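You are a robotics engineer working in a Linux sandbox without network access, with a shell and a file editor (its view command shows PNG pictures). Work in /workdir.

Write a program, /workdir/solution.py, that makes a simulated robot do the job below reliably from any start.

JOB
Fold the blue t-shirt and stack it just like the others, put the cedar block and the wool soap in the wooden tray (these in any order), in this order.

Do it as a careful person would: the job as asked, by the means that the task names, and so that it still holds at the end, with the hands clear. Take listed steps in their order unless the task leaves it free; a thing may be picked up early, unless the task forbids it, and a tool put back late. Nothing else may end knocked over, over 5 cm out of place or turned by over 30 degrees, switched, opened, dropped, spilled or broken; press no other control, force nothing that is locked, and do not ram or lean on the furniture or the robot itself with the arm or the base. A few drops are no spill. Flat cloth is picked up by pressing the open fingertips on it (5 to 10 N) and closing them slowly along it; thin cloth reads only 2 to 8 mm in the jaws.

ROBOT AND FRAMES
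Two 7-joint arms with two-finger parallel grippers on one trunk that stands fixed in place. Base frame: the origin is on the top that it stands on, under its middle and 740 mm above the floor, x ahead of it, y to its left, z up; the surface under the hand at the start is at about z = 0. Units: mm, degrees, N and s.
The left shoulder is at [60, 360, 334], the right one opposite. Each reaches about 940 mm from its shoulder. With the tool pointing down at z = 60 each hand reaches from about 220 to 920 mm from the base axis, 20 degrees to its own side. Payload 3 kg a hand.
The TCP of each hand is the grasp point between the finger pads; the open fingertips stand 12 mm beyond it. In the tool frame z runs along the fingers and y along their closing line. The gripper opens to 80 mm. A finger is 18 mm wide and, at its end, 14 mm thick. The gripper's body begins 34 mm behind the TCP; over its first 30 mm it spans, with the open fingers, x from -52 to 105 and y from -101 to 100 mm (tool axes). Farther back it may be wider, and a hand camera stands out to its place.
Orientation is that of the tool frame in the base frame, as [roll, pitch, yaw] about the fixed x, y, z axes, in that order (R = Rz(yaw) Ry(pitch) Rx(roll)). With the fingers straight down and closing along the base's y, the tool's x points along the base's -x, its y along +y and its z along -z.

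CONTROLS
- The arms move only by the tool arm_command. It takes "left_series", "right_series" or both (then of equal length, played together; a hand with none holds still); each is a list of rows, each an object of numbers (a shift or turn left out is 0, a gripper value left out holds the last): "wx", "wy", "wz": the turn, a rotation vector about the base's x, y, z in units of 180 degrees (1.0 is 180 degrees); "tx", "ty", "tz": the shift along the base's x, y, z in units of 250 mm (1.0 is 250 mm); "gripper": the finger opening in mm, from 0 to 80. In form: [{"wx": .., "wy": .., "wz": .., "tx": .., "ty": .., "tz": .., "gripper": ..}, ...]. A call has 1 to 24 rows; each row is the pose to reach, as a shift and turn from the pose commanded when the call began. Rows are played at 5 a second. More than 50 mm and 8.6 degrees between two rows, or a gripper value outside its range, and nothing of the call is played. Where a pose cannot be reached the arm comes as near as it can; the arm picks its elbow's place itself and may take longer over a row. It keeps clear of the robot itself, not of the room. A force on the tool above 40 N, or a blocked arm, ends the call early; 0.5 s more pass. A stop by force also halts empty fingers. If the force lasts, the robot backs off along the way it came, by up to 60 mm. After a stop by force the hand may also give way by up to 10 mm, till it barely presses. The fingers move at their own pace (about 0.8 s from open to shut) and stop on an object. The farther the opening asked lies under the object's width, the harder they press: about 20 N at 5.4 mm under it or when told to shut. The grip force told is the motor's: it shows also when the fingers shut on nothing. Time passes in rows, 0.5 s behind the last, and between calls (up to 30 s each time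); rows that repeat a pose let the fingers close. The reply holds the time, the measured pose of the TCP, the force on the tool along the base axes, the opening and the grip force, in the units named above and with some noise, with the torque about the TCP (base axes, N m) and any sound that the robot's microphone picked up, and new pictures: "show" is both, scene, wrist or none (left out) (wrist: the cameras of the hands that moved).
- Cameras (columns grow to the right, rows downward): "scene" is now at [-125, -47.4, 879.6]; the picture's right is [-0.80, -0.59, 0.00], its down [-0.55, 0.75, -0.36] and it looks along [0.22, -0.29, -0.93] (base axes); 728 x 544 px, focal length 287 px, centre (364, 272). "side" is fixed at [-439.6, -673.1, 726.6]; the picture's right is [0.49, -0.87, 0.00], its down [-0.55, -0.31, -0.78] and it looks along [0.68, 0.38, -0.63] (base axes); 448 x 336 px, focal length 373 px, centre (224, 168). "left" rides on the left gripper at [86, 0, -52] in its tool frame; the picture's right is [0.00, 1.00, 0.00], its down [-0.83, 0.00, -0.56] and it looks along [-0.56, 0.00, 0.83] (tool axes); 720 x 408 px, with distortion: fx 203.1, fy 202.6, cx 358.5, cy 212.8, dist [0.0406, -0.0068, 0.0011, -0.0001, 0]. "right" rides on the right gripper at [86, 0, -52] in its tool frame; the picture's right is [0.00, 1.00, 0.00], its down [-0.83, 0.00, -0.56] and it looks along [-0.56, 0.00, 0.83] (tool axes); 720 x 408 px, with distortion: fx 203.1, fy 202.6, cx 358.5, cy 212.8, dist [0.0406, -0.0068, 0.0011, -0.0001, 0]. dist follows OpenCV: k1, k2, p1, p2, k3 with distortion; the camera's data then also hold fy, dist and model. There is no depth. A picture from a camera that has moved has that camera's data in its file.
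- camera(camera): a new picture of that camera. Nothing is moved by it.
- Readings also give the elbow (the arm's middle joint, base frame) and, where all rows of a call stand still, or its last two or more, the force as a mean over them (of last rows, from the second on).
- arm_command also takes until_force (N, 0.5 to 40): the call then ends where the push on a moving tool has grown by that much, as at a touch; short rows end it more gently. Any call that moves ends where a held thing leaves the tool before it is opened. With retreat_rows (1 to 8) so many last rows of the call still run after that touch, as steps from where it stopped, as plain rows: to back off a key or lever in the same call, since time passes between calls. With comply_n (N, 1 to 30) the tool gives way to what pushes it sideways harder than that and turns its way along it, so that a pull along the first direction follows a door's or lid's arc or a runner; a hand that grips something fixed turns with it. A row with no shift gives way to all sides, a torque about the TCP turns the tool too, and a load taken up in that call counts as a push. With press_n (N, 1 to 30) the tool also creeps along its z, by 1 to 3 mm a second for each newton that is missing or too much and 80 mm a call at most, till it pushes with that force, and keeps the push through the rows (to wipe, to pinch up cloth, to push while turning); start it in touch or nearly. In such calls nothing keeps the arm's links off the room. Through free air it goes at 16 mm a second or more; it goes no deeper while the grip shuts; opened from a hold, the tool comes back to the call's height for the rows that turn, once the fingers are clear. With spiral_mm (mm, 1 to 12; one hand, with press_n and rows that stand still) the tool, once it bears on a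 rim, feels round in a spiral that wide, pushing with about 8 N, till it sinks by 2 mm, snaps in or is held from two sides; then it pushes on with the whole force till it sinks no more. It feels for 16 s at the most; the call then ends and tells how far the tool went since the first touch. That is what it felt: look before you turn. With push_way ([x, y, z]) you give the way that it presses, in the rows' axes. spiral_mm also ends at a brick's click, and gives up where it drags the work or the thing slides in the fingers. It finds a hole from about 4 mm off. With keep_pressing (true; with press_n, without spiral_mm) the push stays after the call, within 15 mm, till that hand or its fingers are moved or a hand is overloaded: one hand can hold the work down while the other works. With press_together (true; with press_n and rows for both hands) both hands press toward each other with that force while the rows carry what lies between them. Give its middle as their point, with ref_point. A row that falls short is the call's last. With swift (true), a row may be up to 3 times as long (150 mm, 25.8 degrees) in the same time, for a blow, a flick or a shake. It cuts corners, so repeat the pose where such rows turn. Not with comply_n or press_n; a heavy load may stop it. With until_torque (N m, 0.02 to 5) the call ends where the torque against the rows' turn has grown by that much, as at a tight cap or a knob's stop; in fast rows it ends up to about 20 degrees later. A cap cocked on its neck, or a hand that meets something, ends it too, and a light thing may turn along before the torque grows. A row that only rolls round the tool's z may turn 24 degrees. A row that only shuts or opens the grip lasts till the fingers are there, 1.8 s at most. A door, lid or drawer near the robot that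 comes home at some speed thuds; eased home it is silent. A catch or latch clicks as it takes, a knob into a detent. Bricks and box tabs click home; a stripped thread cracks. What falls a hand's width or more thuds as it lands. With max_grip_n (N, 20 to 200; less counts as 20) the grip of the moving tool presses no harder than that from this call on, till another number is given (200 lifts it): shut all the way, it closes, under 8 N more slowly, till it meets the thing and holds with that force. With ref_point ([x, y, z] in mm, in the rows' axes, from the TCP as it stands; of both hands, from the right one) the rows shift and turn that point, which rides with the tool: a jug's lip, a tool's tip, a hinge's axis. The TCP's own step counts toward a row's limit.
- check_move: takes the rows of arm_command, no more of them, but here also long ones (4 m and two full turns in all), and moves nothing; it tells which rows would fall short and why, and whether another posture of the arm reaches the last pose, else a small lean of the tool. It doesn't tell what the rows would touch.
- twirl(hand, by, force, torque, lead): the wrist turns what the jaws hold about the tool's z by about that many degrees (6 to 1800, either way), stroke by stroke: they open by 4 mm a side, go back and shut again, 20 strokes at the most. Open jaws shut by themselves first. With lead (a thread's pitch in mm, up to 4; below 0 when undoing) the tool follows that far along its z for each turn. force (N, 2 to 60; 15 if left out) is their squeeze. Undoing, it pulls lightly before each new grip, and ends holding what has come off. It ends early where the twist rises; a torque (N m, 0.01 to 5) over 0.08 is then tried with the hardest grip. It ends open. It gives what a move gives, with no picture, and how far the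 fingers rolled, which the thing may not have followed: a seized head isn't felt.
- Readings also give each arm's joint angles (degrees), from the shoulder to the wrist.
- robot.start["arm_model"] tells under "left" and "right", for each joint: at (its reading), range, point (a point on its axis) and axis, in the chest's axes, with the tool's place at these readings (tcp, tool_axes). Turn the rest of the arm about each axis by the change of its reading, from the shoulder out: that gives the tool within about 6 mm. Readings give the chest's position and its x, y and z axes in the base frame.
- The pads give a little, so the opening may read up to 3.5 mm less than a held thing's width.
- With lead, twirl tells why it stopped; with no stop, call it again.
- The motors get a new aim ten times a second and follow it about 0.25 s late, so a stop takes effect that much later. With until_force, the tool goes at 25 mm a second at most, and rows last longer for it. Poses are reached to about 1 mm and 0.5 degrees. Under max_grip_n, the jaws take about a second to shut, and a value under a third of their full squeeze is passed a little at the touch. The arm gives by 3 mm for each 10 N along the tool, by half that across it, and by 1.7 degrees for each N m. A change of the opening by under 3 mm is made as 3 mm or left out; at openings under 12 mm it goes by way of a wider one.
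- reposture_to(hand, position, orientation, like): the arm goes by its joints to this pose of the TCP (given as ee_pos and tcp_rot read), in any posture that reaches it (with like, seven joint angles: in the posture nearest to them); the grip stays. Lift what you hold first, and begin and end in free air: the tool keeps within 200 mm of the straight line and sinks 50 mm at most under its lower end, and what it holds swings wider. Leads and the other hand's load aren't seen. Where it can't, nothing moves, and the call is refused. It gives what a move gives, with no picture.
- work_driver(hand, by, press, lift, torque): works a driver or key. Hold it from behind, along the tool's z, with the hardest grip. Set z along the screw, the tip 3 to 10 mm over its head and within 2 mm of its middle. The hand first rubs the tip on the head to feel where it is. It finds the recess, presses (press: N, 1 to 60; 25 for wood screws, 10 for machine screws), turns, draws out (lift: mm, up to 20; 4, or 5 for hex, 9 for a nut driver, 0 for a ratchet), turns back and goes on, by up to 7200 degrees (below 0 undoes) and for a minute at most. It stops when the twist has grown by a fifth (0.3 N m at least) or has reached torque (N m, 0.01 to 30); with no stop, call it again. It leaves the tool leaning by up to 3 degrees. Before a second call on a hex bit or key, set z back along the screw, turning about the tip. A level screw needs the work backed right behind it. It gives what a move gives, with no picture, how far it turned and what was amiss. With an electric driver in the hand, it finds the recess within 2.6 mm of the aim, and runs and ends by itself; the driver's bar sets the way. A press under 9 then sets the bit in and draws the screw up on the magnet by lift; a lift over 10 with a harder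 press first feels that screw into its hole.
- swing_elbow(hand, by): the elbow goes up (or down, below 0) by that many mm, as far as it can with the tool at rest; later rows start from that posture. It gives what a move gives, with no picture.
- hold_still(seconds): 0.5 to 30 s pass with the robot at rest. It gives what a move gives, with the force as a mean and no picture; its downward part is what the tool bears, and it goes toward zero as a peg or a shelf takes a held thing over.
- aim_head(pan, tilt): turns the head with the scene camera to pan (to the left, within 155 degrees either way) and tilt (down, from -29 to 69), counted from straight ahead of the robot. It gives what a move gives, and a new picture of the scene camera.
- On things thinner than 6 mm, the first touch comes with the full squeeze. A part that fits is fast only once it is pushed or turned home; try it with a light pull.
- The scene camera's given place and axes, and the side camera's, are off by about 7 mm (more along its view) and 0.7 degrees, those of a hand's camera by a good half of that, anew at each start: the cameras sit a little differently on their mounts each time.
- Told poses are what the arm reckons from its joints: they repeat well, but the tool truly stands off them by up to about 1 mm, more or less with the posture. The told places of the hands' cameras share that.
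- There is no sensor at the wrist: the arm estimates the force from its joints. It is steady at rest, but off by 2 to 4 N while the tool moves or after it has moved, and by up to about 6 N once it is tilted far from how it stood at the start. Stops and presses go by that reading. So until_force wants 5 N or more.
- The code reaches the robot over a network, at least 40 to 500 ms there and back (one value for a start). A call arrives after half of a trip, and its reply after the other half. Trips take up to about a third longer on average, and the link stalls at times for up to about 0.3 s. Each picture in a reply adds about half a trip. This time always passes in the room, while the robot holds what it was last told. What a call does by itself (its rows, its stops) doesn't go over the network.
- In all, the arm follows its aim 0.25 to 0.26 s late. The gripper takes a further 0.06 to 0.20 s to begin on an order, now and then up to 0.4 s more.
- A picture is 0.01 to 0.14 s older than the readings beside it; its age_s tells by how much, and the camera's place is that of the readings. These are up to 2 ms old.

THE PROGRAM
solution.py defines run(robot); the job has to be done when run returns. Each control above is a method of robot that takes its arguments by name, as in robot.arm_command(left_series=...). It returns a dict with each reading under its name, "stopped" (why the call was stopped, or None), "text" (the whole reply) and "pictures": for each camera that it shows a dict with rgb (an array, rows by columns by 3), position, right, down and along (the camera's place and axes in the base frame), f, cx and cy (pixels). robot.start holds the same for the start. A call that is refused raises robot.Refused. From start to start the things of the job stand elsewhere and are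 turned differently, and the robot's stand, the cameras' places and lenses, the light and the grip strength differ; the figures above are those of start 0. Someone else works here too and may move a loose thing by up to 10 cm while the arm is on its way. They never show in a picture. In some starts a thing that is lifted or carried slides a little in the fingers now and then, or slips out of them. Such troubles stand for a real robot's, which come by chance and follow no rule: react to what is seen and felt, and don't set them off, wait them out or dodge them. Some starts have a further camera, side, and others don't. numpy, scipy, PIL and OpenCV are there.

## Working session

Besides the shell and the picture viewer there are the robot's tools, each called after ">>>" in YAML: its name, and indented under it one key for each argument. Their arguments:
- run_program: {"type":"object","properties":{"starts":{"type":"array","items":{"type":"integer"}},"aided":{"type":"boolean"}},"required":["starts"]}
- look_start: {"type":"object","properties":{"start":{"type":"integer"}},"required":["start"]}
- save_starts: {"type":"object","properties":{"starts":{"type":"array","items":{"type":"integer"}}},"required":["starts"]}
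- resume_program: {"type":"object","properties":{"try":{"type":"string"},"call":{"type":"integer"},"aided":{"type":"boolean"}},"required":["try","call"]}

Start 0 reads:
time: 0.0
left_ee_pos: [561.3, -55.9, 284.5]
left_tcp_rot: [-180.0, 0.0, -179.9]
left_ft_force: [0.0, 0.0, 0.0]
left_moment: [0.0, 0.0, 0.0]
left_grip_width: 80.1
left_gripper_force: 0.1
left_joint angles: [35.4, 20.3, 4.8, 98.2, -1.9, 61.6, 40.9]
left_elbow: [208.0, 246.2, 602.1]
right_ee_pos: [338.6, -512.2, 365.6]
right_tcp_rot: [180.0, -0.1, -179.9]
right_ft_force: [0.0, 0.0, 0.0]
right_moment: [0.0, 0.0, 0.0]
right_grip_width: 80.1
right_gripper_force: 0.1
right_joint angles: [-27.6, -44.1, -0.9, 152.9, -0.7, 71.3, -28.1]
right_elbow: [-82.9, -287.1, 617.9]
chest position: [-0.2, -0.2, 334.0]
chest axes: [[1.0, 0.0004, 0.0], [-0.0004, 1.0, 0.0], [0.0, 0.0, 1.0]]
head pan, tilt: [-53.6, 68.8]
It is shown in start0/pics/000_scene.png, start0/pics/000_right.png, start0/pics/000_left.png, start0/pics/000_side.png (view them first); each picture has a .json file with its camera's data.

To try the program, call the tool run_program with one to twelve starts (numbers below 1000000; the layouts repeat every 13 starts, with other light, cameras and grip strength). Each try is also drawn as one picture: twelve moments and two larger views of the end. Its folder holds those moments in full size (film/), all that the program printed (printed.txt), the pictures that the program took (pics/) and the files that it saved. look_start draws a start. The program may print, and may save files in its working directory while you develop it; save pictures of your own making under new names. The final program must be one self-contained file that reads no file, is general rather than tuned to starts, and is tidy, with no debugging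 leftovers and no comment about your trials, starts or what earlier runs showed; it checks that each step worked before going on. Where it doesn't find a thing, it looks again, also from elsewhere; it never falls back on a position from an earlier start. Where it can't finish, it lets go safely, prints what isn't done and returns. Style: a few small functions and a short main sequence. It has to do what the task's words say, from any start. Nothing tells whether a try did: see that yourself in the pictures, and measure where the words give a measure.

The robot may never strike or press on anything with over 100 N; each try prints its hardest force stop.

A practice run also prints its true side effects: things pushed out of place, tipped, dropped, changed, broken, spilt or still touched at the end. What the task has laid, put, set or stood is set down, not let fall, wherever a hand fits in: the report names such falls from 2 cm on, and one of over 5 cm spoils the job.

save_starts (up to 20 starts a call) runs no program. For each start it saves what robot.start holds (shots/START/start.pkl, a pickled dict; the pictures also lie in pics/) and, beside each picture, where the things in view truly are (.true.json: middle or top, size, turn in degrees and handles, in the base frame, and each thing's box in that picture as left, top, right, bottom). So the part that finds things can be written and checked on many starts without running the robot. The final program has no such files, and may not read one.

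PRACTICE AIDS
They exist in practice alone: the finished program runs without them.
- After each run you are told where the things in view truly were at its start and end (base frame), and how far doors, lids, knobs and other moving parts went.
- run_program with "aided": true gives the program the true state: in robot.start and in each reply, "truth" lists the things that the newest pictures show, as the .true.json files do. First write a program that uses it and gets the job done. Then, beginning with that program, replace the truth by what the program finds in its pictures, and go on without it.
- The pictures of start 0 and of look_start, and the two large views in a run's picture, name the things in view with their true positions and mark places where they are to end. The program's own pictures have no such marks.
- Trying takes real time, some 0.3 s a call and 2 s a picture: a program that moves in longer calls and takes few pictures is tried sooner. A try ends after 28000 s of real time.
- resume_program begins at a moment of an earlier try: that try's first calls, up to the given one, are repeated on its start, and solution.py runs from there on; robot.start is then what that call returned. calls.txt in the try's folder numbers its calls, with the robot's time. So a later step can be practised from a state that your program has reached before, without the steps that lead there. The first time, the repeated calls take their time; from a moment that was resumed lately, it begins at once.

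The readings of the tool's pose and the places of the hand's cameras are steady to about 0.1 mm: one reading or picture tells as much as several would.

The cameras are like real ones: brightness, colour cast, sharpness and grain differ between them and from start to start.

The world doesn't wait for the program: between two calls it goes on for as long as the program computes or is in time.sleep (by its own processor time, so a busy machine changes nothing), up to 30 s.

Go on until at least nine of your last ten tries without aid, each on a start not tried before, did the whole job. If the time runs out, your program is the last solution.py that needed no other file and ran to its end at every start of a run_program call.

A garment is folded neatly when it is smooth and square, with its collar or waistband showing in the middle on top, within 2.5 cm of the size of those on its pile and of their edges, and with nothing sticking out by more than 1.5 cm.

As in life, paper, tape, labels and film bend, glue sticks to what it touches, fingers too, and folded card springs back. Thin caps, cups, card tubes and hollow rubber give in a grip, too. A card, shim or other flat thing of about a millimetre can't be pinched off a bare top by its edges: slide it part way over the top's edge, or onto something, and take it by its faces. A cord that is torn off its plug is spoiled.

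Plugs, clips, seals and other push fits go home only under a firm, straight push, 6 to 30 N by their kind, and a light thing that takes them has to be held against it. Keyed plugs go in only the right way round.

```bash
cd /workdir; ls -laR . | head -50; for f in start0/pics/*.json; do echo $f; cat $f; echo; done; nproc; free -g; python3 -V; pip list 2>/dev/null
```

```text
.:
total 16
drwxr-xr-x  4 agent agent 4096 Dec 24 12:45 .
drwxr-xr-x 22 root  root  4096 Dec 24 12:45 ..
drwxr-xr-x  2 agent agent 4096 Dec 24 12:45 pics
drwxr-xr-x  3 agent agent 4096 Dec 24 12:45 start0

./pics:
total 8
drwxr-xr-x 2 agent agent 4096 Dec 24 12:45 .
drwxr-xr-x 4 agent agent 4096 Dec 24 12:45 ..

./start0:
total 12
drwxr-xr-x 3 agent agent 4096 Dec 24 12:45 .
drwxr-xr-x 4 agent agent 4096 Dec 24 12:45 ..
drwxr-xr-x 2 agent agent 4096 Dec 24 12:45 pics

./start0/pics:
total 1504
drwxr-xr-x 2 agent agent   4096 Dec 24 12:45 .
drwxr-xr-x 3 agent agent   4096 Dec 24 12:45 ..
-rw-r--r-- 1 agent agent    273 Jan  1  1970 000_left.json
-rw-r--r-- 1 agent agent 247877 Jan  1  1970 000_left.png
-rw-r--r-- 1 agent agent    272 Jan  1  1970 000_right.json
-rw-r--r-- 1 agent agent 394137 Jan  1  1970 000_right.png
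-rw-r--r-- 1 agent agent    196 Jan  1  1970 000_scene.json
-rw-r--r-- 1 agent agent 595092 Jan  1  1970 000_scene.png
-rw-r--r-- 1 agent agent    197 Jan  1  1970 000_side.json
-rw-r--r-- 1 agent agent 268222 Jan  1  1970 000_side.png
start0/pics/000_left.json
{"position": [475.3, -56.0, 337.1], "right": [-0.0013, 1.0, -0.0016], "down": [0.8274, 0.0019, 0.5616], "along": [0.5616, -0.0006, -0.8274], "f": 203.1, "cx": 358.5, "cy": 212.8, "fy": 202.6, "dist": [0.0406, -0.0068, 0.0011, -0.0001, 0], "model": "radial", "age_s": 0.054}
start0/pics/000_right.json
{"position": [251.5, -513.2, 416.7], "right": [-0.0024, 1.0, -0.0013], "down": [0.8278, 0.0027, 0.561], "along": [0.5611, 0.0002, -0.8278], "f": 203.1, "cx": 358.5, "cy": 212.8, "fy": 202.6, "dist": [0.0406, -0.0068, 0.0011, -0.0001, 0], "model": "radial", "age_s": 0.031}
start0/pics/000_scene.json
{"position": [-125.0, -47.4, 879.6], "right": [-0.8044, -0.5941, 0.0], "down": [-0.5537, 0.7497, -0.3624], "along": [0.2153, -0.2915, -0.932], "f": 287.4, "cx": 364.0, "cy": 272.0, "age_s": 0.052}
start0/pics/000_side.json
{"position": [-439.6, -673.1, 726.6], "right": [0.4922, -0.8705, 0.0], "down": [-0.5473, -0.3095, -0.7776], "along": [0.6769, 0.3828, -0.6287], "f": 372.8, "cx": 224.0, "cy": 168.0, "age_s": 0.036}
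2
               total        used        free      shared  buff/cache   available
Mem:               3           0           3           0           0           3
Swap:              0           0           0
Python 3.13.15
```

View /workdir/start0/pics/000_scene.png

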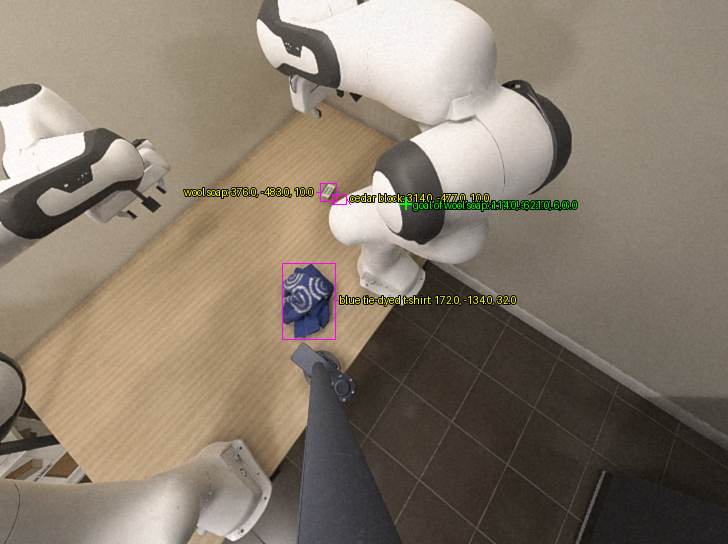

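View /workdir/start0/pics/000_right.png

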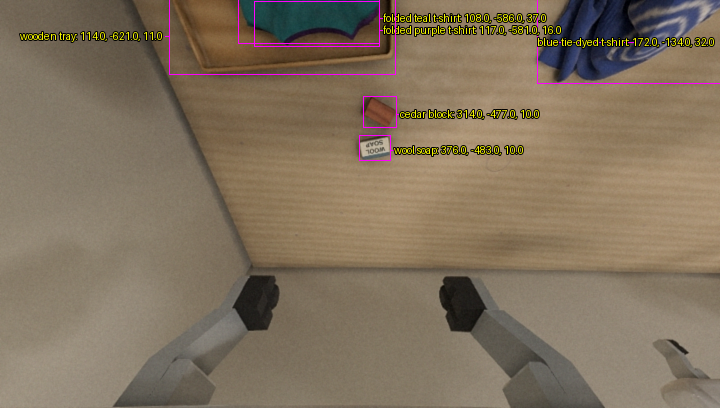

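View /workdir/start0/pics/000_left.png

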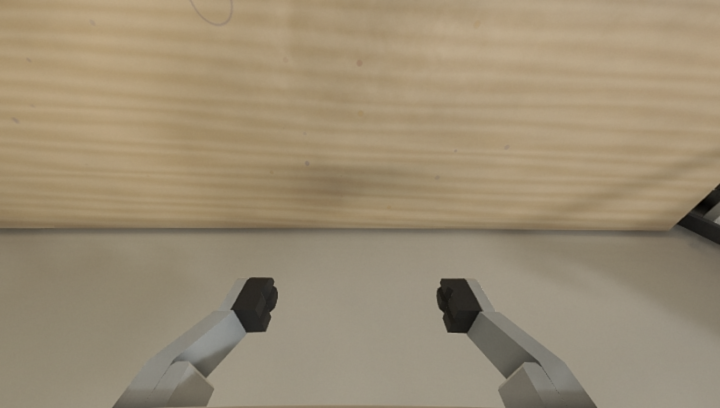

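View /workdir/start0/pics/000_side.png

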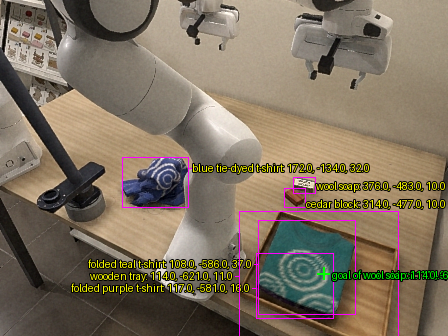

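>>> save_starts:
  starts: [0,1,2,3,4,5,6,7,8,9,10,11,12,13,14,15,16,17,18,19]

```text
shots/0: start.pkl, pics/000_scene.true.json, pics/000_right.true.json, pics/000_left.true.json, pics/000_side.true.json
shots/1: start.pkl, pics/000_scene.true.json, pics/000_right.true.json, pics/000_left.true.json, pics/000_side.true.json
shots/2: start.pkl, pics/000_scene.true.json, pics/000_right.true.json, pics/000_left.true.json, pics/000_side.true.json
shots/3: start.pkl, pics/000_scene.true.json, pics/000_right.true.json, pics/000_left.true.json, pics/000_side.true.json
shots/4: start.pkl, pics/000_scene.true.json, pics/000_right.true.json, pics/000_left.true.json, pics/000_side.true.json
shots/5: start.pkl, pics/000_scene.true.json, pics/000_right.true.json, pics/000_left.true.json, pics/000_side.true.json
shots/6: start.pkl, pics/000_scene.true.json, pics/000_right.true.json, pics/000_left.true.json, pics/000_side.true.json
shots/7: start.pkl, pics/000_scene.true.json, pics/000_right.true.json, pics/000_left.true.json, pics/000_side.true.json
shots/8: start.pkl, pics/000_scene.true.json, pics/000_right.true.json, pics/000_left.true.json, pics/000_side.true.json
shots/9: start.pkl, pics/000_scene.true.json, pics/000_right.true.json, pics/000_left.true.json, pics/000_side.true.json
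shots/10: start.pkl, pics/000_scene.true.json, pics/000_right.true.json, pics/000_left.true.json, pics/000_side.true.json
shots/11: start.pkl, pics/000_scene.true.json, pics/000_right.true.json, pics/000_left.true.json, pics/000_side.true.json
shots/12: start.pkl, pics/000_scene.true.json, pics/000_right.true.json, pics/000_left.true.json, pics/000_side.true.json
shots/13: start.pkl, pics/000_scene.true.json, pics/000_right.true.json, pics/000_left.true.json, pics/000_side.true.json
shots/14: start.pkl, pics/000_scene.true.json, pics/000_right.true.json, pics/000_left.true.json, pics/000_side.true.json
shots/15: start.pkl, pics/000_scene.true.json, pics/000_right.true.json, pics/000_left.true.json, pics/000_side.true.json
shots/16: start.pkl, pics/000_scene.true.json, pics/000_right.true.json, pics/000_left.true.json, pics/000_side.true.json
shots/17: start.pkl, pics/000_scene.true.json, pics/000_right.true.json, pics/000_left.true.json, pics/000_side.true.json
shots/18: start.pkl, pics/000_scene.true.json, pics/000_right.true.json, pics/000_left.true.json, pics/000_side.true.json
shots/19: start.pkl, pics/000_scene.true.json, pics/000_right.true.json, pics/000_left.true.json, pics/000_side.true.json
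```

>>> look_start:
  start: 1

```text
time: 0.0
left_ee_pos: [553.3, -33.6, 368.0]
left_tcp_rot: [180.0, 0.0, -179.9]
left_ft_force: [0.0, 0.0, 0.0]
left_moment: [0.0, 0.0, 0.0]
left_grip_width: 80.0
left_gripper_force: 0.1
left_joint angles: [35.3, 13.4, 3.7, 95.6, -0.9, 71.1, 39.3]
left_elbow: [182.0, 266.9, 622.0]
right_ee_pos: [66.3, -668.2, 270.5]
right_tcp_rot: [180.0, -0.2, -179.9]
right_ft_force: [0.0, 0.0, 0.0]
right_moment: [0.0, 0.0, 0.0]
right_grip_width: 80.0
right_gripper_force: 0.0
right_joint angles: [-51.2, -49.8, -38.8, 163.3, -32.5, 63.4, -62.8]
right_elbow: [-105.0, -237.0, 587.0]
chest position: [-0.1, -0.0, 333.9]
chest axes: [[1.0, 0.0004, 0.0], [-0.0004, 1.0, 0.0], [0.0, 0.0, 1.0]]
head pan, tilt: [-44.0, 61.9]
pictures: runs/002_start1/pics/000_scene.png, runs/002_start1/pics/000_right.png, runs/002_start1/pics/000_left.png, runs/002_start1/pics/000_side.png
```

```bash
cd /workdir; python3 -c "
import pickle,json
s=pickle.load(open('shots/0/start.pkl','rb'))
for k,v in s.items():
    if k=='pictures':
        for c,p in v.items(): print(c,{a:(b if a!='rgb' else b.shape) for a,b in p.items()})
    else: print(k,repr(v))
"; for f in shots/0/pics/*.true.json; do echo $f; cat $f; echo; done; python3 -c "
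import numpy,scipy,cv2,PIL;print(numpy.__version__,scipy.__version__,cv2.__version__,PIL.__version__)"; python3 -c "import matplotlib"; python3 -c "import mujoco"; python3 -c "import torch";  python3 -c "import numba"; which gcc g++ cc clang
```

```text
stopped None
text 'time: 0.0\nleft_ee_pos: [561.3, -55.9, 284.5]\nleft_tcp_rot: [-180.0, 0.0, -179.9]\nleft_ft_force: [0.0, 0.0, 0.0]\nleft_moment: [0.0, 0.0, 0.0]\nleft_grip_width: 80.1\nleft_gripper_force: 0.1\nleft_joint angles: [35.4, 20.3, 4.8, 98.2, -1.9, 61.6, 40.9]\nleft_elbow: [208.0, 246.2, 602.1]\nright_ee_pos: [338.6, -512.2, 365.6]\nright_tcp_rot: [180.0, -0.1, -179.9]\nright_ft_force: [0.0, 0.0, 0.0]\nright_moment: [0.0, 0.0, 0.0]\nright_grip_width: 80.1\nright_gripper_force: 0.1\nright_joint angles: [-27.6, -44.1, -0.9, 152.9, -0.7, 71.3, -28.1]\nright_elbow: [-82.9, -287.1, 617.9]\nchest position: [-0.2, -0.2, 334.0]\nchest axes: [[1.0, 0.0004, 0.0], [-0.0004, 1.0, 0.0], [0.0, 0.0, 1.0]]\nhead pan, tilt: [-53.6, 68.8]'
time 0.0
left_ee_pos [561.3, -55.9, 284.5]
left_tcp_rot [-180.0, 0.0, -179.9]
left_ft_force [0.0, 0.0, 0.0]
left_moment [0.0, 0.0, 0.0]
left_grip_width 80.1
left_gripper_force 0.1
left_joint angles [35.4, 20.3, 4.8, 98.2, -1.9, 61.6, 40.9]
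left_elbow [208.0, 246.2, 602.1]
right_ee_pos [338.6, -512.2, 365.6]
right_tcp_rot [180.0, -0.1, -179.9]
right_ft_force [0.0, 0.0, 0.0]
right_moment [0.0, 0.0, 0.0]
right_grip_width 80.1
right_gripper_force 0.1
right_joint angles [-27.6, -44.1, -0.9, 152.9, -0.7, 71.3, -28.1]
right_elbow [-82.9, -287.1, 617.9]
chest position [-0.2, -0.2, 334.0]
chest axes [[1.0, 0.0004, 0.0], [-0.0004, 1.0, 0.0], [0.0, 0.0, 1.0]]
head pan, tilt [-53.6, 68.8]
scene {'position': array([-125. ,  -47.4,  879.6]), 'right': array([-0.8044, -0.5941,  0.    ]), 'down': array([-0.5537,  0.7497, -0.3624]), 'along': array([ 0.2153, -0.2915, -0.932 ]), 'f': 287.4, 'cx': 364.0, 'cy': 272.0, 'age_s': 0.052, 'rgb': (544, 728, 3)}
right {'position': array([ 251.5, -513.2,  416.7]), 'right': array([-0.0024,  1.    , -0.0013]), 'down': array([0.8278, 0.0027, 0.561 ]), 'along': array([ 5.611e-01,  2.000e-04, -8.278e-01]), 'f': 203.1, 'cx': 358.5, 'cy': 212.8, 'fy': 202.6, 'dist': array([ 0.0406, -0.0068,  0.0011, -0.0001,  0.    ]), 'model': 'radial', 'age_s': 0.031, 'rgb': (408, 720, 3)}
left {'position': array([475.3, -56. , 337.1]), 'right': array([-0.0013,  1.    , -0.0016]), 'down': array([0.8274, 0.0019, 0.5616]), 'along': array([ 5.616e-01, -6.000e-04, -8.274e-01]), 'f': 203.1, 'cx': 358.5, 'cy': 212.8, 'fy': 202.6, 'dist': array([ 0.0406, -0.0068,  0.0011, -0.0001,  0.    ]), 'model': 'radial', 'age_s': 0.054, 'rgb': (408, 720, 3)}
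side {'position': array([-439.6, -673.1,  726.6]), 'right': array([ 0.4922, -0.8705,  0.    ]), 'down': array([-0.5473, -0.3095, -0.7776]), 'along': array([ 0.6769,  0.3828, -0.6287]), 'f': 372.8, 'cx': 224.0, 'cy': 168.0, 'age_s': 0.036, 'rgb': (336, 448, 3)}
arm_model {'left': {'at': [35.44, 20.3, 4.84, 98.17, -1.88, 61.63, 40.93], 'range': [[-164.0, 164.0], [-99.0, 99.0], [-164.0, 164.0], [6.0, 174.0], [-164.0, 164.0], [-33.0, 179.0], [-209.0, 119.0]], 'point': [[60.0, 360.0, 0.0], [60.0, 360.0, 0.0], [149.3, 296.4, 296.4], [208.1, 246.0, 267.9], [494.9, 1.3, 157.8], [494.9, 1.3, 157.8], [561.4, -56.3, 50.7]], 'axis': [[0.0, 0.0, -1.0], [0.5798, 0.8147, 0.0], [-0.2827, 0.2012, -0.9379], [0.6423, 0.7659, -0.0293], [-0.665, 0.5759, 0.4756], [0.6544, 0.7561, -0.0004], [0.0007, 0.0, 1.0]], 'slides': [False, False, False, False, False, False, False], 'tcp': [561.3, -56.3, -49.3], 'tool_axes': [[-1.0, -0.0008, 0.0007], [-0.0008, 1.0, 0.0], [-0.0007, 0.0, -1.0]]}, 'right': {'at': [-27.55, -44.06, -0.95, 152.86, -0.72, 71.28, -28.11], 'range': [[-164.0, 164.0], [-99.0, 99.0], [-164.0, 164.0], [6.0, 174.0], [-164.0, 164.0], [-33.0, 179.0], [-209.0, 119.0]], 'point': [[60.0, -360.0, 0.0], [60.0, -360.0, 0.0], [-134.8, -258.4, 227.1], [-82.9, -287.0, 284.5], [261.0, -471.1, 238.8], [261.0, -471.1, 238.8], [338.6, -512.3, 131.6]], 'axis': [[0.0, 0.0, 1.0], [0.4626, 0.8866, 0.0], [-0.6165, 0.3217, 0.7186], [0.473, 0.881, 0.0115], [0.8357, -0.4445, -0.3224], [0.4695, 0.883, -0.0004], [-0.0015, 0.0003, -1.0]], 'slides': [False, False, False, False, False, False, False], 'tcp': [338.4, -512.3, 31.6], 'tool_axes': [[-1.0, -0.0019, 0.0015], [-0.0019, 1.0, 0.0003], [-0.0015, 0.0003, -1.0]]}}
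shots/0/pics/000_left.true.json
{"time_s": 0.0, "things": [{"name": "blue tie-dyed t-shirt", "centre": [172.0, -134.0, 32.0], "corners": [[74.0, -90.0, 2.0], [243.0, -234.0, 4.0], [273.0, -185.0, 4.0], [124.0, -17.0, 8.0]], "top_z": 111.0, "own_corners": [[251.0, -129.0, 1.0], [179.0, -139.0, 1.0], [123.0, -36.0, 1.0], [227.0, -211.0, 1.0]], "lies_open": 0.21, "neck": [88.0, -112.0, 5.0]}, {"name": "cedar block", "centre": [314.0, -477.0, 10.0], "size": [50.0, 30.0, 20.0], "yaw": -116.0, "tilt": 0, "foot_top_z": [0.0, 20.0]}, {"name": "market tray", "top": [114.0, -621.0, 6.0], "size": [288.0, 258.0], "yaw": -86.0}, {"name": "wool soap", "centre": [376.0, -483.0, 10.0], "size": [56.0, 36.0, 20.0], "yaw": -79.0, "tilt": 0, "foot_top_z": [0.0, 20.0]}, {"name": "folded teal t-shirt", "centre": [108.0, -586.0, 37.0], "size": [189.0, 229.0, 21.0], "yaw": -85.0, "tilt": 0, "foot_top_z": [27.0, 48.0]}, {"name": "folded purple t-shirt", "centre": [117.0, -581.0, 16.0], "size": [189.0, 229.0, 21.0], "yaw": -87.0, "tilt": 0, "foot_top_z": [4.0, 28.0]}, {"name": "wooden tray", "centre": [114.0, -621.0, 11.0], "size": [300.0, 270.0, 22.0], "yaw": -86.0, "tilt": 0, "foot_top_z": [0.0, 22.0]}]}
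shots/0/pics/000_right.true.json
{"time_s": 0.0, "things": [{"name": "blue tie-dyed t-shirt", "centre": [172.0, -134.0, 32.0], "corners": [[74.0, -90.0, 2.0], [243.0, -234.0, 4.0], [273.0, -185.0, 4.0], [124.0, -17.0, 8.0]], "top_z": 111.0, "own_corners": [[251.0, -129.0, 1.0], [179.0, -139.0, 1.0], [123.0, -36.0, 1.0], [227.0, -211.0, 1.0]], "lies_open": 0.21, "neck": [88.0, -112.0, 5.0], "box": [537, -4, 735, 83]}, {"name": "cedar block", "centre": [314.0, -477.0, 10.0], "size": [50.0, 30.0, 20.0], "yaw": -116.0, "tilt": 0, "foot_top_z": [0.0, 20.0], "box": [363, 96, 396, 127]}, {"name": "market tray", "top": [114.0, -621.0, 6.0], "size": [288.0, 258.0], "yaw": -86.0}, {"name": "wool soap", "centre": [376.0, -483.0, 10.0], "size": [56.0, 36.0, 20.0], "yaw": -79.0, "tilt": 0, "foot_top_z": [0.0, 20.0], "box": [359, 135, 390, 160]}, {"name": "folded teal t-shirt", "centre": [108.0, -586.0, 37.0], "size": [189.0, 229.0, 21.0], "yaw": -85.0, "tilt": 0, "foot_top_z": [27.0, 48.0], "box": [238, -3, 379, 43]}, {"name": "folded purple t-shirt", "centre": [117.0, -581.0, 16.0], "size": [189.0, 229.0, 21.0], "yaw": -87.0, "tilt": 0, "foot_top_z": [4.0, 28.0], "box": [254, 1, 379, 46]}, {"name": "wooden tray", "centre": [114.0, -621.0, 11.0], "size": [300.0, 270.0, 22.0], "yaw": -86.0, "tilt": 0, "foot_top_z": [0.0, 22.0], "box": [169, -5, 395, 74]}]}
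shots/0/pics/000_scene.true.json
{"time_s": 0.0, "things": [{"name": "blue tie-dyed t-shirt", "centre": [172.0, -134.0, 32.0], "corners": [[74.0, -90.0, 2.0], [243.0, -234.0, 4.0], [273.0, -185.0, 4.0], [124.0, -17.0, 8.0]], "top_z": 111.0, "own_corners": [[251.0, -129.0, 1.0], [179.0, -139.0, 1.0], [123.0, -36.0, 1.0], [227.0, -211.0, 1.0]], "lies_open": 0.21, "neck": [88.0, -112.0, 5.0], "box": [282, 263, 335, 339]}, {"name": "cedar block", "centre": [314.0, -477.0, 10.0], "size": [50.0, 30.0, 20.0], "yaw": -116.0, "tilt": 0, "foot_top_z": [0.0, 20.0], "box": [332, 194, 346, 204]}, {"name": "market tray", "top": [114.0, -621.0, 6.0], "size": [288.0, 258.0], "yaw": -86.0}, {"name": "wool soap", "centre": [376.0, -483.0, 10.0], "size": [56.0, 36.0, 20.0], "yaw": -79.0, "tilt": 0, "foot_top_z": [0.0, 20.0], "box": [320, 183, 336, 201]}, {"name": "folded teal t-shirt", "centre": [108.0, -586.0, 37.0], "size": [189.0, 229.0, 21.0], "yaw": -85.0, "tilt": 0, "foot_top_z": [27.0, 48.0]}, {"name": "folded purple t-shirt", "centre": [117.0, -581.0, 16.0], "size": [189.0, 229.0, 21.0], "yaw": -87.0, "tilt": 0, "foot_top_z": [4.0, 28.0]}, {"name": "wooden tray", "centre": [114.0, -621.0, 11.0], "size": [300.0, 270.0, 22.0], "yaw": -86.0, "tilt": 0, "foot_top_z": [0.0, 22.0]}]}
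shots/0/pics/000_side.true.json
{"time_s": 0.0, "things": [{"name": "blue tie-dyed t-shirt", "centre": [172.0, -134.0, 32.0], "corners": [[74.0, -90.0, 2.0], [243.0, -234.0, 4.0], [273.0, -185.0, 4.0], [124.0, -17.0, 8.0]], "top_z": 111.0, "own_corners": [[251.0, -129.0, 1.0], [179.0, -139.0, 1.0], [123.0, -36.0, 1.0], [227.0, -211.0, 1.0]], "lies_open": 0.21, "neck": [88.0, -112.0, 5.0], "box": [122, 157, 188, 207]}, {"name": "cedar block", "centre": [314.0, -477.0, 10.0], "size": [50.0, 30.0, 20.0], "yaw": -116.0, "tilt": 0, "foot_top_z": [0.0, 20.0], "box": [284, 188, 305, 207]}, {"name": "market tray", "top": [114.0, -621.0, 6.0], "size": [288.0, 258.0], "yaw": -86.0}, {"name": "wool soap", "centre": [376.0, -483.0, 10.0], "size": [56.0, 36.0, 20.0], "yaw": -79.0, "tilt": 0, "foot_top_z": [0.0, 20.0], "box": [293, 177, 315, 193]}, {"name": "folded teal t-shirt", "centre": [108.0, -586.0, 37.0], "size": [189.0, 229.0, 21.0], "yaw": -85.0, "tilt": 0, "foot_top_z": [27.0, 48.0], "box": [258, 220, 355, 314]}, {"name": "folded purple t-shirt", "centre": [117.0, -581.0, 16.0], "size": [189.0, 229.0, 21.0], "yaw": -87.0, "tilt": 0, "foot_top_z": [4.0, 28.0], "box": [256, 253, 333, 318]}, {"name": "wooden tray", "centre": [114.0, -621.0, 11.0], "size": [300.0, 270.0, 22.0], "yaw": -86.0, "tilt": 0, "foot_top_z": [0.0, 22.0], "box": [239, 211, 398, 336]}]}
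2.3.5 1.16.1 4.12.0 12.3.0Traceback (most recent call last):
  File "<string>", line 1, in <module>
    import matplotlib
ModuleNotFoundError: No module named 'matplotlib'
Traceback (most recent call last):
  File "<string>", line 1, in <module>
    import torch
ModuleNotFoundError: No module named 'torch'
Traceback (most recent call last):
  File "<string>", line 1, in <module>
    import numba
ModuleNotFoundError: No module named 'numba'
which: no gcc in (/usr/local/sbin:/usr/local/bin:/usr/sbin:/usr/bin:/sbin:/bin)
which: no g++ in (/usr/local/sbin:/usr/local/bin:/usr/sbin:/usr/bin:/sbin:/bin)
which: no cc in (/usr/local/sbin:/usr/local/bin:/usr/sbin:/usr/bin:/sbin:/bin)
which: no clang in (/usr/local/sbin:/usr/local/bin:/usr/sbin:/usr/bin:/sbin:/bin)
```

View /workdir/runs/002_start1/pics/000_scene.png

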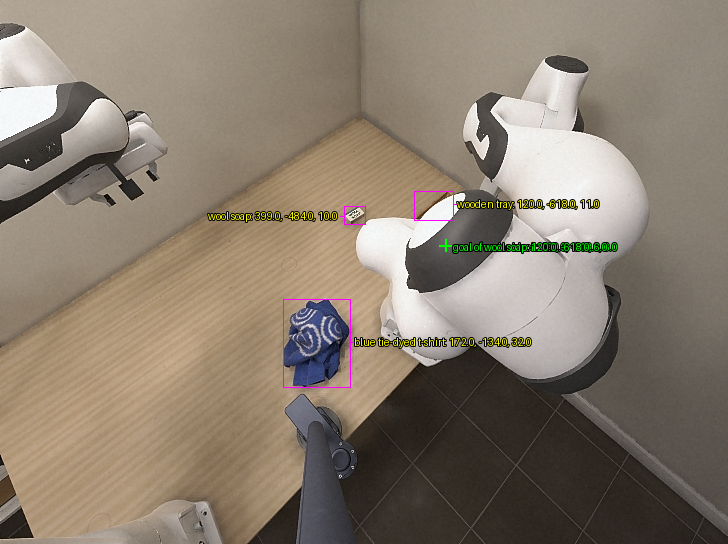

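View /workdir/runs/002_start1/pics/000_side.png

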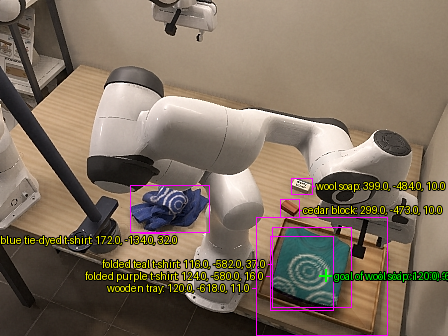

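```bash
cd /workdir; python3 -c "
import pickle,json,glob
import numpy as np, cv2
for i in range(20):
    s=pickle.load(open(f'shots/{i}/start.pkl','rb'))
    print('==',i,list(s['pictures']),s['left_ee_pos'],s['right_ee_pos'],s['head pan, tilt'],s['pictures']['scene']['position'],s['pictures']['scene']['f'],s['pictures']['scene']['rgb'].shape, s['pictures']['left']['f'], s['chest position'])
    t=json.load(open(f'shots/{i}/pics/000_scene.true.json'))
    for th in t['things']:
        if th['name']=='market tray': continue
        print('   ',{k:v for k,v in th.items() if k not in('box','tilt','foot_top_z','corners')})
ims=[]
for i in range(20):
    s=pickle.load(open(f'shots/{i}/start.pkl','rb'))
    im=cv2.resize(s['pictures']['scene']['rgb'],(400,300),interpolation=cv2.INTER_AREA)
    cv2.putText(im,str(i),(5,20),0,0.7,(255,0,0),2)
    ims.append(im)
cv2.imwrite('pics/all_scene.png',np.vstack([np.hstack(ims[i:i+5]) for i in range(0,20,5)])[...,::-1])
ims=[]
for i in range(20):
    s=pickle.load(open(f'shots/{i}/start.pkl','rb'))
    im=cv2.resize(s['pictures']['side']['rgb'],(400,300),interpolation=cv2.INTER_AREA)
    cv2.putText(im,str(i),(5,20),0,0.7,(255,0,0),2)
    ims.append(im)
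cv2.imwrite('pics/all_side.png',np.vstack([np.hstack(ims[i:i+5]) for i in range(0,20,5)])[...,::-1])
"
```

```text
== 0 ['scene', 'right', 'left', 'side'] [561.3, -55.9, 284.5] [338.6, -512.2, 365.6] [-53.6, 68.8] [-125.   -47.4  879.6] 287.4 (544, 728, 3) 203.1 [-0.2, -0.2, 334.0]
    {'name': 'blue tie-dyed t-shirt', 'centre': [172.0, -134.0, 32.0], 'top_z': 111.0, 'own_corners': [[251.0, -129.0, 1.0], [179.0, -139.0, 1.0], [123.0, -36.0, 1.0], [227.0, -211.0, 1.0]], 'lies_open': 0.21, 'neck': [88.0, -112.0, 5.0]}
    {'name': 'cedar block', 'centre': [314.0, -477.0, 10.0], 'size': [50.0, 30.0, 20.0], 'yaw': -116.0}
    {'name': 'wool soap', 'centre': [376.0, -483.0, 10.0], 'size': [56.0, 36.0, 20.0], 'yaw': -79.0}
    {'name': 'folded teal t-shirt', 'centre': [108.0, -586.0, 37.0], 'size': [189.0, 229.0, 21.0], 'yaw': -85.0}
    {'name': 'folded purple t-shirt', 'centre': [117.0, -581.0, 16.0], 'size': [189.0, 229.0, 21.0], 'yaw': -87.0}
    {'name': 'wooden tray', 'centre': [114.0, -621.0, 11.0], 'size': [300.0, 270.0, 22.0], 'yaw': -86.0}
== 1 ['scene', 'right', 'left', 'side'] [553.3, -33.6, 368.0] [66.3, -668.2, 270.5] [-44.0, 61.9] [-110.8  -47.5  887.2] 340.2 (544, 728, 3) 203.1 [-0.1, -0.0, 333.9]
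    {'name': 'blue tie-dyed t-shirt', 'centre': [172.0, -134.0, 32.0], 'top_z': 111.0, 'own_corners': [[251.0, -129.0, 1.0], [179.0, -139.0, 1.0], [123.0, -36.0, 1.0], [227.0, -211.0, 1.0]], 'lies_open': 0.21, 'neck': [88.0, -112.0, 5.0]}
    {'name': 'cedar block', 'centre': [299.0, -473.0, 10.0], 'size': [50.0, 30.0, 20.0], 'yaw': -111.0}
    {'name': 'wool soap', 'centre': [399.0, -484.0, 10.0], 'size': [56.0, 36.0, 20.0], 'yaw': -97.0}
    {'name': 'folded teal t-shirt', 'centre': [116.0, -582.0, 37.0], 'size': [189.0, 229.0, 21.0], 'yaw': -89.0}
    {'name': 'folded purple t-shirt', 'centre': [124.0, -580.0, 16.0], 'size': [189.0, 229.0, 21.0], 'yaw': -90.0}
    {'name': 'wooden tray', 'centre': [120.0, -618.0, 11.0], 'size': [300.0, 270.0, 22.0], 'yaw': -90.0}
== 2 ['scene', 'right', 'left', 'side'] [596.0, -92.2, 330.0] [431.0, -499.7, 365.1] [-58.6, 62.5] [-124.9  -57.6  886.5] 351.6 (544, 728, 3) 203.1 [-0.0, 0.1, 334.2]
    {'name': 'blue tie-dyed t-shirt', 'centre': [172.0, -134.0, 32.0], 'top_z': 111.0, 'own_corners': [[251.0, -129.0, 1.0], [179.0, -139.0, 1.0], [123.0, -36.0, 1.0], [227.0, -211.0, 1.0]], 'lies_open': 0.21, 'neck': [88.0, -112.0, 5.0]}
    {'name': 'cedar block', 'centre': [311.0, -460.0, 10.0], 'size': [50.0, 30.0, 20.0], 'yaw': -95.0}
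    {'name': 'wool soap', 'centre': [369.0, -469.0, 10.0], 'size': [56.0, 36.0, 20.0], 'yaw': -97.0}
== 3 ['scene', 'right', 'left', 'side'] [485.4, -3.2, 328.4] [356.2, -446.8, 269.7] [-58.7, 67.8] [-128.7  -51.6  880.6] 334.4 (544, 728, 3) 203.1 [0.0, 0.2, 334.0]
    {'name': 'blue tie-dyed t-shirt', 'centre': [172.0, -134.0, 32.0], 'top_z': 111.0, 'own_corners': [[251.0, -129.0, 1.0], [179.0, -139.0, 1.0], [123.0, -36.0, 1.0], [227.0, -211.0, 1.0]], 'lies_open': 0.21, 'neck': [88.0, -112.0, 5.0]}
    {'name': 'cedar block', 'centre': [285.0, -465.0, 10.0], 'size': [50.0, 30.0, 20.0], 'yaw': -95.0}
    {'name': 'wool soap', 'centre': [362.0, -466.0, 10.0], 'size': [56.0, 36.0, 20.0], 'yaw': -104.0}
    {'name': 'folded teal t-shirt', 'centre': [103.0, -616.0, 37.0], 'size': [189.0, 229.0, 21.0], 'yaw': -89.0}
    {'name': 'folded purple t-shirt', 'centre': [111.0, -614.0, 16.0], 'size': [189.0, 229.0, 21.0], 'yaw': -90.0}
    {'name': 'wooden tray', 'centre': [107.0, -652.0, 11.0], 'size': [300.0, 270.0, 22.0], 'yaw': -90.0}
== 4 ['scene', 'right', 'left', 'side'] [665.7, -4.2, 302.0] [66.6, -668.2, 289.5] [-54.7, 64.7] [-122.7  -52.6  883.9] 340.4 (544, 728, 3) 203.1 [-0.0, 0.1, 334.0]
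    {'name': 'blue tie-dyed t-shirt', 'centre': [172.0, -134.0, 32.0], 'top_z': 111.0, 'own_corners': [[251.0, -129.0, 1.0], [179.0, -139.0, 1.0], [123.0, -36.0, 1.0], [227.0, -211.0, 1.0]], 'lies_open': 0.21, 'neck': [88.0, -112.0, 5.0]}
    {'name': 'cedar block', 'centre': [284.0, -443.0, 10.0], 'size': [50.0, 30.0, 20.0], 'yaw': -92.0}
    {'name': 'wool soap', 'centre': [370.0, -481.0, 10.0], 'size': [56.0, 36.0, 20.0], 'yaw': -69.0}
    {'name': 'folded teal t-shirt', 'centre': [100.0, -631.0, 37.0], 'size': [189.0, 229.0, 21.0], 'yaw': -90.0}
    {'name': 'folded purple t-shirt', 'centre': [107.0, -630.0, 16.0], 'size': [189.0, 229.0, 21.0], 'yaw': -91.0}
    {'name': 'wooden tray', 'centre': [103.0, -666.0, 11.0], 'size': [300.0, 270.0, 22.0], 'yaw': -91.0}
== 5 ['scene', 'right', 'left', 'side'] [484.3, -25.5, 265.2] [66.6, -667.9, 283.0] [-43.2, 68.8] [-117.   -40.3  879.5] 367.3 (544, 728, 3) 203.1 [0.0, 0.1, 334.0]
    {'name': 'blue tie-dyed t-shirt', 'centre': [172.0, -134.0, 32.0], 'top_z': 111.0, 'own_corners': [[251.0, -129.0, 1.0], [179.0, -139.0, 1.0], [123.0, -36.0, 1.0], [227.0, -211.0, 1.0]], 'lies_open': 0.21, 'neck': [88.0, -112.0, 5.0]}
    {'name': 'cedar block', 'centre': [296.0, -481.0, 10.0], 'size': [50.0, 30.0, 20.0], 'yaw': -96.0}
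    {'name': 'wool soap', 'centre': [400.0, -459.0, 10.0], 'size': [56.0, 36.0, 20.0], 'yaw': -89.0}
    {'name': 'folded teal t-shirt', 'centre': [102.0, -595.0, 37.0], 'size': [189.0, 229.0, 21.0], 'yaw': -89.0}
    {'name': 'folded purple t-shirt', 'centre': [110.0, -593.0, 16.0], 'size': [189.0, 229.0, 21.0], 'yaw': -90.0}
    {'name': 'wooden tray', 'centre': [106.0, -631.0, 11.0], 'size': [300.0, 270.0, 22.0], 'yaw': -89.0}
== 6 ['scene', 'right', 'left', 'side'] [596.1, -1.4, 321.7] [387.0, -518.3, 275.3] [-37.7, 62.9] [-107.   -41.   885.9] 327.3 (544, 728, 3) 203.1 [0.0, 0.1, 334.1]
    {'name': 'blue tie-dyed t-shirt', 'centre': [172.0, -134.0, 32.0], 'top_z': 111.0, 'own_corners': [[251.0, -129.0, 1.0], [179.0, -139.0, 1.0], [123.0, -36.0, 1.0], [227.0, -211.0, 1.0]], 'lies_open': 0.21, 'neck': [88.0, -112.0, 5.0]}
    {'name': 'cedar block', 'centre': [302.0, -465.0, 10.0], 'size': [50.0, 30.0, 20.0], 'yaw': -86.0}
    {'name': 'wool soap', 'centre': [366.0, -440.0, 10.0], 'size': [56.0, 36.0, 20.0], 'yaw': -105.0}
    {'name': 'folded teal t-shirt', 'centre': [113.0, -612.0, 37.0], 'size': [189.0, 229.0, 21.0], 'yaw': -89.0}
    {'name': 'folded purple t-shirt', 'centre': [121.0, -611.0, 16.0], 'size': [189.0, 229.0, 21.0], 'yaw': -90.0}
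    {'name': 'wooden tray', 'centre': [117.0, -648.0, 11.0], 'size': [300.0, 270.0, 22.0], 'yaw': -90.0}
== 7 ['scene', 'right', 'left', 'side'] [609.8, -23.5, 329.5] [303.6, -461.7, 363.8] [-45.0, 65.2] [-114.8  -45.2  883.4] 275.6 (544, 728, 3) 203.1 [0.0, 0.1, 334.0]
    {'name': 'blue tie-dyed t-shirt', 'centre': [172.0, -134.0, 32.0], 'top_z': 111.0, 'own_corners': [[251.0, -129.0, 1.0], [179.0, -139.0, 1.0], [123.0, -36.0, 1.0], [227.0, -211.0, 1.0]], 'lies_open': 0.21, 'neck': [88.0, -112.0, 5.0]}
    {'name': 'cedar block', 'centre': [311.0, -452.0, 10.0], 'size': [50.0, 30.0, 20.0], 'yaw': -83.0}
    {'name': 'wool soap', 'centre': [376.0, -474.0, 10.0], 'size': [56.0, 36.0, 20.0], 'yaw': -95.0}
    {'name': 'folded teal t-shirt', 'centre': [114.0, -611.0, 37.0], 'size': [189.0, 229.0, 21.0], 'yaw': -88.0}
    {'name': 'folded purple t-shirt', 'centre': [124.0, -608.0, 16.0], 'size': [189.0, 229.0, 21.0], 'yaw': -89.0}
    {'name': 'wooden tray', 'centre': [119.0, -647.0, 11.0], 'size': [300.0, 270.0, 22.0], 'yaw': -88.0}
== 8 ['scene', 'right', 'left', 'side'] [548.3, -109.8, 295.3] [466.3, -511.4, 367.8] [-51.5, 67.8] [-122.5  -47.2  880.6] 359.5 (544, 728, 3) 203.1 [-0.1, 0.0, 334.0]
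    {'name': 'blue tie-dyed t-shirt', 'centre': [172.0, -134.0, 32.0], 'top_z': 111.0, 'own_corners': [[251.0, -129.0, 1.0], [179.0, -139.0, 1.0], [123.0, -36.0, 1.0], [227.0, -211.0, 1.0]], 'lies_open': 0.21, 'neck': [88.0, -112.0, 5.0]}
    {'name': 'cedar block', 'centre': [303.0, -458.0, 10.0], 'size': [50.0, 30.0, 20.0], 'yaw': -89.0}
    {'name': 'wool soap', 'centre': [360.0, -444.0, 10.0], 'size': [56.0, 36.0, 20.0], 'yaw': -95.0}
== 9 ['scene', 'right', 'left', 'side'] [509.3, -92.9, 366.2] [352.9, -439.4, 287.6] [-45.1, 64.3] [-114.1  -46.1  884.4] 325.5 (544, 728, 3) 203.1 [-0.1, -0.2, 334.2]
    {'name': 'blue tie-dyed t-shirt', 'centre': [172.0, -134.0, 32.0], 'top_z': 111.0, 'own_corners': [[251.0, -129.0, 1.0], [179.0, -139.0, 1.0], [123.0, -36.0, 1.0], [227.0, -211.0, 1.0]], 'lies_open': 0.21, 'neck': [88.0, -112.0, 5.0]}
    {'name': 'cedar block', 'centre': [289.0, -445.0, 10.0], 'size': [50.0, 30.0, 20.0], 'yaw': -101.0}
    {'name': 'wool soap', 'centre': [377.0, -483.0, 10.0], 'size': [56.0, 36.0, 20.0], 'yaw': -63.0}
    {'name': 'folded teal t-shirt', 'centre': [103.0, -596.0, 37.0], 'size': [189.0, 229.0, 21.0], 'yaw': -90.0}
    {'name': 'folded purple t-shirt', 'centre': [111.0, -595.0, 16.0], 'size': [189.0, 229.0, 21.0], 'yaw': -91.0}
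    {'name': 'wooden tray', 'centre': [107.0, -632.0, 11.0], 'size': [300.0, 270.0, 22.0], 'yaw': -90.0}
== 10 ['scene', 'right', 'left', 'side'] [553.1, -69.8, 346.4] [435.9, -485.8, 329.7] [-48.7, 65.1] [-117.8  -48.1  883.4] 346.1 (544, 728, 3) 203.1 [0.3, 0.1, 333.9]
    {'name': 'blue tie-dyed t-shirt', 'centre': [172.0, -134.0, 32.0], 'top_z': 111.0, 'own_corners': [[251.0, -129.0, 1.0], [179.0, -139.0, 1.0], [123.0, -36.0, 1.0], [227.0, -211.0, 1.0]], 'lies_open': 0.21, 'neck': [88.0, -112.0, 5.0]}
    {'name': 'cedar block', 'centre': [288.0, -447.0, 10.0], 'size': [50.0, 30.0, 20.0], 'yaw': -100.0}
    {'name': 'wool soap', 'centre': [366.0, -478.0, 10.0], 'size': [56.0, 36.0, 20.0], 'yaw': -71.0}
== 11 ['scene', 'right', 'left', 'side'] [553.5, -82.3, 266.8] [454.3, -504.2, 319.2] [-55.3, 60.8] [-120.2  -57.3  888.5] 349.3 (544, 728, 3) 203.1 [-0.1, -0.0, 334.0]
    {'name': 'blue tie-dyed t-shirt', 'centre': [172.0, -134.0, 32.0], 'top_z': 111.0, 'own_corners': [[251.0, -129.0, 1.0], [179.0, -139.0, 1.0], [123.0, -36.0, 1.0], [227.0, -211.0, 1.0]], 'lies_open': 0.21, 'neck': [88.0, -112.0, 5.0]}
    {'name': 'cedar block', 'centre': [296.0, -445.0, 10.0], 'size': [50.0, 30.0, 20.0], 'yaw': -100.0}
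    {'name': 'wool soap', 'centre': [378.0, -445.0, 10.0], 'size': [56.0, 36.0, 20.0], 'yaw': -94.0}
== 12 ['scene', 'right', 'left', 'side'] [579.4, -51.3, 327.9] [426.5, -540.7, 343.3] [-40.6, 65.5] [-111.8  -41.4  883.1] 358.0 (544, 728, 3) 203.1 [0.1, 0.1, 333.8]
    {'name': 'blue tie-dyed t-shirt', 'centre': [172.0, -134.0, 32.0], 'top_z': 111.0, 'own_corners': [[251.0, -129.0, 1.0], [179.0, -139.0, 1.0], [123.0, -36.0, 1.0], [227.0, -211.0, 1.0]], 'lies_open': 0.21, 'neck': [88.0, -112.0, 5.0]}
    {'name': 'cedar block', 'centre': [301.0, -441.0, 10.0], 'size': [50.0, 30.0, 20.0], 'yaw': -60.0}
    {'name': 'wool soap', 'centre': [382.0, -444.0, 10.0], 'size': [56.0, 36.0, 20.0], 'yaw': -102.0}
    {'name': 'folded teal t-shirt', 'centre': [124.0, -630.0, 37.0], 'size': [189.0, 229.0, 21.0], 'yaw': -89.0}
== 13 ['scene', 'right', 'left', 'side'] [549.5, -110.2, 336.8] [451.6, -497.2, 323.4] [-52.5, 65.9] [-121.7  -49.9  882.6] 287.5 (544, 728, 3) 203.1 [-0.1, 0.0, 333.9]
    {'name': 'blue tie-dyed t-shirt', 'centre': [172.0, -134.0, 32.0], 'top_z': 111.0, 'own_corners': [[251.0, -129.0, 1.0], [179.0, -139.0, 1.0], [123.0, -36.0, 1.0], [227.0, -211.0, 1.0]], 'lies_open': 0.21, 'neck': [88.0, -112.0, 5.0]}
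    {'name': 'cedar block', 'centre': [314.0, -477.0, 10.0], 'size': [50.0, 30.0, 20.0], 'yaw': -116.0}
    {'name': 'wool soap', 'centre': [376.0, -483.0, 10.0], 'size': [56.0, 36.0, 20.0], 'yaw': -79.0}
== 14 ['scene', 'right', 'left', 'side'] [575.3, -12.4, 345.2] [397.7, -495.7, 371.9] [-36.8, 60.3] [-103.7  -42.2  889.2] 314.9 (544, 728, 3) 203.1 [-0.0, -0.2, 334.0]
    {'name': 'blue tie-dyed t-shirt', 'centre': [172.0, -134.0, 32.0], 'top_z': 111.0, 'own_corners': [[251.0, -129.0, 1.0], [179.0, -139.0, 1.0], [123.0, -36.0, 1.0], [227.0, -211.0, 1.0]], 'lies_open': 0.21, 'neck': [88.0, -112.0, 5.0]}
    {'name': 'cedar block', 'centre': [299.0, -473.0, 10.0], 'size': [50.0, 30.0, 20.0], 'yaw': -111.0}
    {'name': 'wool soap', 'centre': [399.0, -484.0, 10.0], 'size': [56.0, 36.0, 20.0], 'yaw': -97.0}
    {'name': 'folded teal t-shirt', 'centre': [116.0, -582.0, 37.0], 'size': [189.0, 229.0, 21.0], 'yaw': -89.0}
== 15 ['scene', 'right', 'left', 'side'] [554.4, -77.8, 325.4] [372.8, -502.2, 348.1] [-44.2, 63.9] [-113.   -45.8  884.8] 369.3 (544, 728, 3) 203.1 [-0.1, -0.1, 333.9]
    {'name': 'blue tie-dyed t-shirt', 'centre': [172.0, -134.0, 32.0], 'top_z': 111.0, 'own_corners': [[251.0, -129.0, 1.0], [179.0, -139.0, 1.0], [123.0, -36.0, 1.0], [227.0, -211.0, 1.0]], 'lies_open': 0.21, 'neck': [88.0, -112.0, 5.0]}
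    {'name': 'cedar block', 'centre': [311.0, -460.0, 10.0], 'size': [50.0, 30.0, 20.0], 'yaw': -95.0}
    {'name': 'wool soap', 'centre': [369.0, -469.0, 10.0], 'size': [56.0, 36.0, 20.0], 'yaw': -97.0}
    {'name': 'folded teal t-shirt', 'centre': [114.0, -611.0, 37.0], 'size': [189.0, 229.0, 21.0], 'yaw': -95.0}
    {'name': 'folded purple t-shirt', 'centre': [122.0, -614.0, 16.0], 'size': [189.0, 229.0, 21.0], 'yaw': -96.0}
== 16 ['scene', 'right', 'left', 'side'] [568.5, -4.8, 311.3] [401.3, -474.2, 372.2] [-60.1, 58.4] [-123.7  -63.2  891.6] 274.5 (544, 728, 3) 203.1 [0.0, -0.0, 334.2]
    {'name': 'blue tie-dyed t-shirt', 'centre': [172.0, -134.0, 32.0], 'top_z': 111.0, 'own_corners': [[251.0, -129.0, 1.0], [179.0, -139.0, 1.0], [123.0, -36.0, 1.0], [227.0, -211.0, 1.0]], 'lies_open': 0.21, 'neck': [88.0, -112.0, 5.0]}
    {'name': 'cedar block', 'centre': [285.0, -465.0, 10.0], 'size': [50.0, 30.0, 20.0], 'yaw': -95.0}
    {'name': 'wool soap', 'centre': [362.0, -466.0, 10.0], 'size': [56.0, 36.0, 20.0], 'yaw': -104.0}
== 17 ['scene', 'right', 'left', 'side'] [558.1, -47.4, 314.2] [438.4, -461.4, 354.0] [-49.0, 67.0] [-119.7  -46.4  881.4] 317.7 (544, 728, 3) 203.1 [0.1, -0.1, 334.2]
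    {'name': 'blue tie-dyed t-shirt', 'centre': [172.0, -134.0, 32.0], 'top_z': 111.0, 'own_corners': [[251.0, -129.0, 1.0], [179.0, -139.0, 1.0], [123.0, -36.0, 1.0], [227.0, -211.0, 1.0]], 'lies_open': 0.21, 'neck': [88.0, -112.0, 5.0]}
    {'name': 'cedar block', 'centre': [284.0, -443.0, 10.0], 'size': [50.0, 30.0, 20.0], 'yaw': -92.0}
    {'name': 'wool soap', 'centre': [370.0, -481.0, 10.0], 'size': [56.0, 36.0, 20.0], 'yaw': -69.0}
== 18 ['scene', 'right', 'left', 'side'] [484.8, -20.4, 339.3] [340.4, -410.3, 290.6] [-40.9, 60.7] [-107.2  -45.7  888.6] 271.2 (544, 728, 3) 203.1 [0.0, -0.1, 334.1]
    {'name': 'blue tie-dyed t-shirt', 'centre': [172.0, -134.0, 32.0], 'top_z': 111.0, 'own_corners': [[251.0, -129.0, 1.0], [179.0, -139.0, 1.0], [123.0, -36.0, 1.0], [227.0, -211.0, 1.0]], 'lies_open': 0.21, 'neck': [88.0, -112.0, 5.0]}
    {'name': 'cedar block', 'centre': [296.0, -481.0, 10.0], 'size': [50.0, 30.0, 20.0], 'yaw': -96.0}
    {'name': 'wool soap', 'centre': [400.0, -459.0, 10.0], 'size': [56.0, 36.0, 20.0], 'yaw': -89.0}
    {'name': 'folded teal t-shirt', 'centre': [102.0, -595.0, 37.0], 'size': [189.0, 229.0, 21.0], 'yaw': -89.0}
    {'name': 'folded purple t-shirt', 'centre': [110.0, -593.0, 16.0], 'size': [189.0, 229.0, 21.0], 'yaw': -90.0}
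    {'name': 'wooden tray', 'centre': [106.0, -631.0, 11.0], 'size': [300.0, 270.0, 22.0], 'yaw': -89.0}
== 19 ['scene', 'right', 'left', 'side'] [527.8, -93.0, 315.5] [404.4, -441.0, 331.0] [-53.4, 68.8] [-124.8  -47.3  879.6] 276.7 (544, 728, 3) 203.1 [-0.0, -0.0, 334.0]
    {'name': 'blue tie-dyed t-shirt', 'centre': [172.0, -134.0, 32.0], 'top_z': 111.0, 'own_corners': [[251.0, -129.0, 1.0], [179.0, -139.0, 1.0], [123.0, -36.0, 1.0], [227.0, -211.0, 1.0]], 'lies_open': 0.21, 'neck': [88.0, -112.0, 5.0]}
    {'name': 'cedar block', 'centre': [302.0, -465.0, 10.0], 'size': [50.0, 30.0, 20.0], 'yaw': -86.0}
    {'name': 'wool soap', 'centre': [366.0, -440.0, 10.0], 'size': [56.0, 36.0, 20.0], 'yaw': -105.0}
    {'name': 'folded teal t-shirt', 'centre': [113.0, -612.0, 37.0], 'size': [189.0, 229.0, 21.0], 'yaw': -89.0}
```

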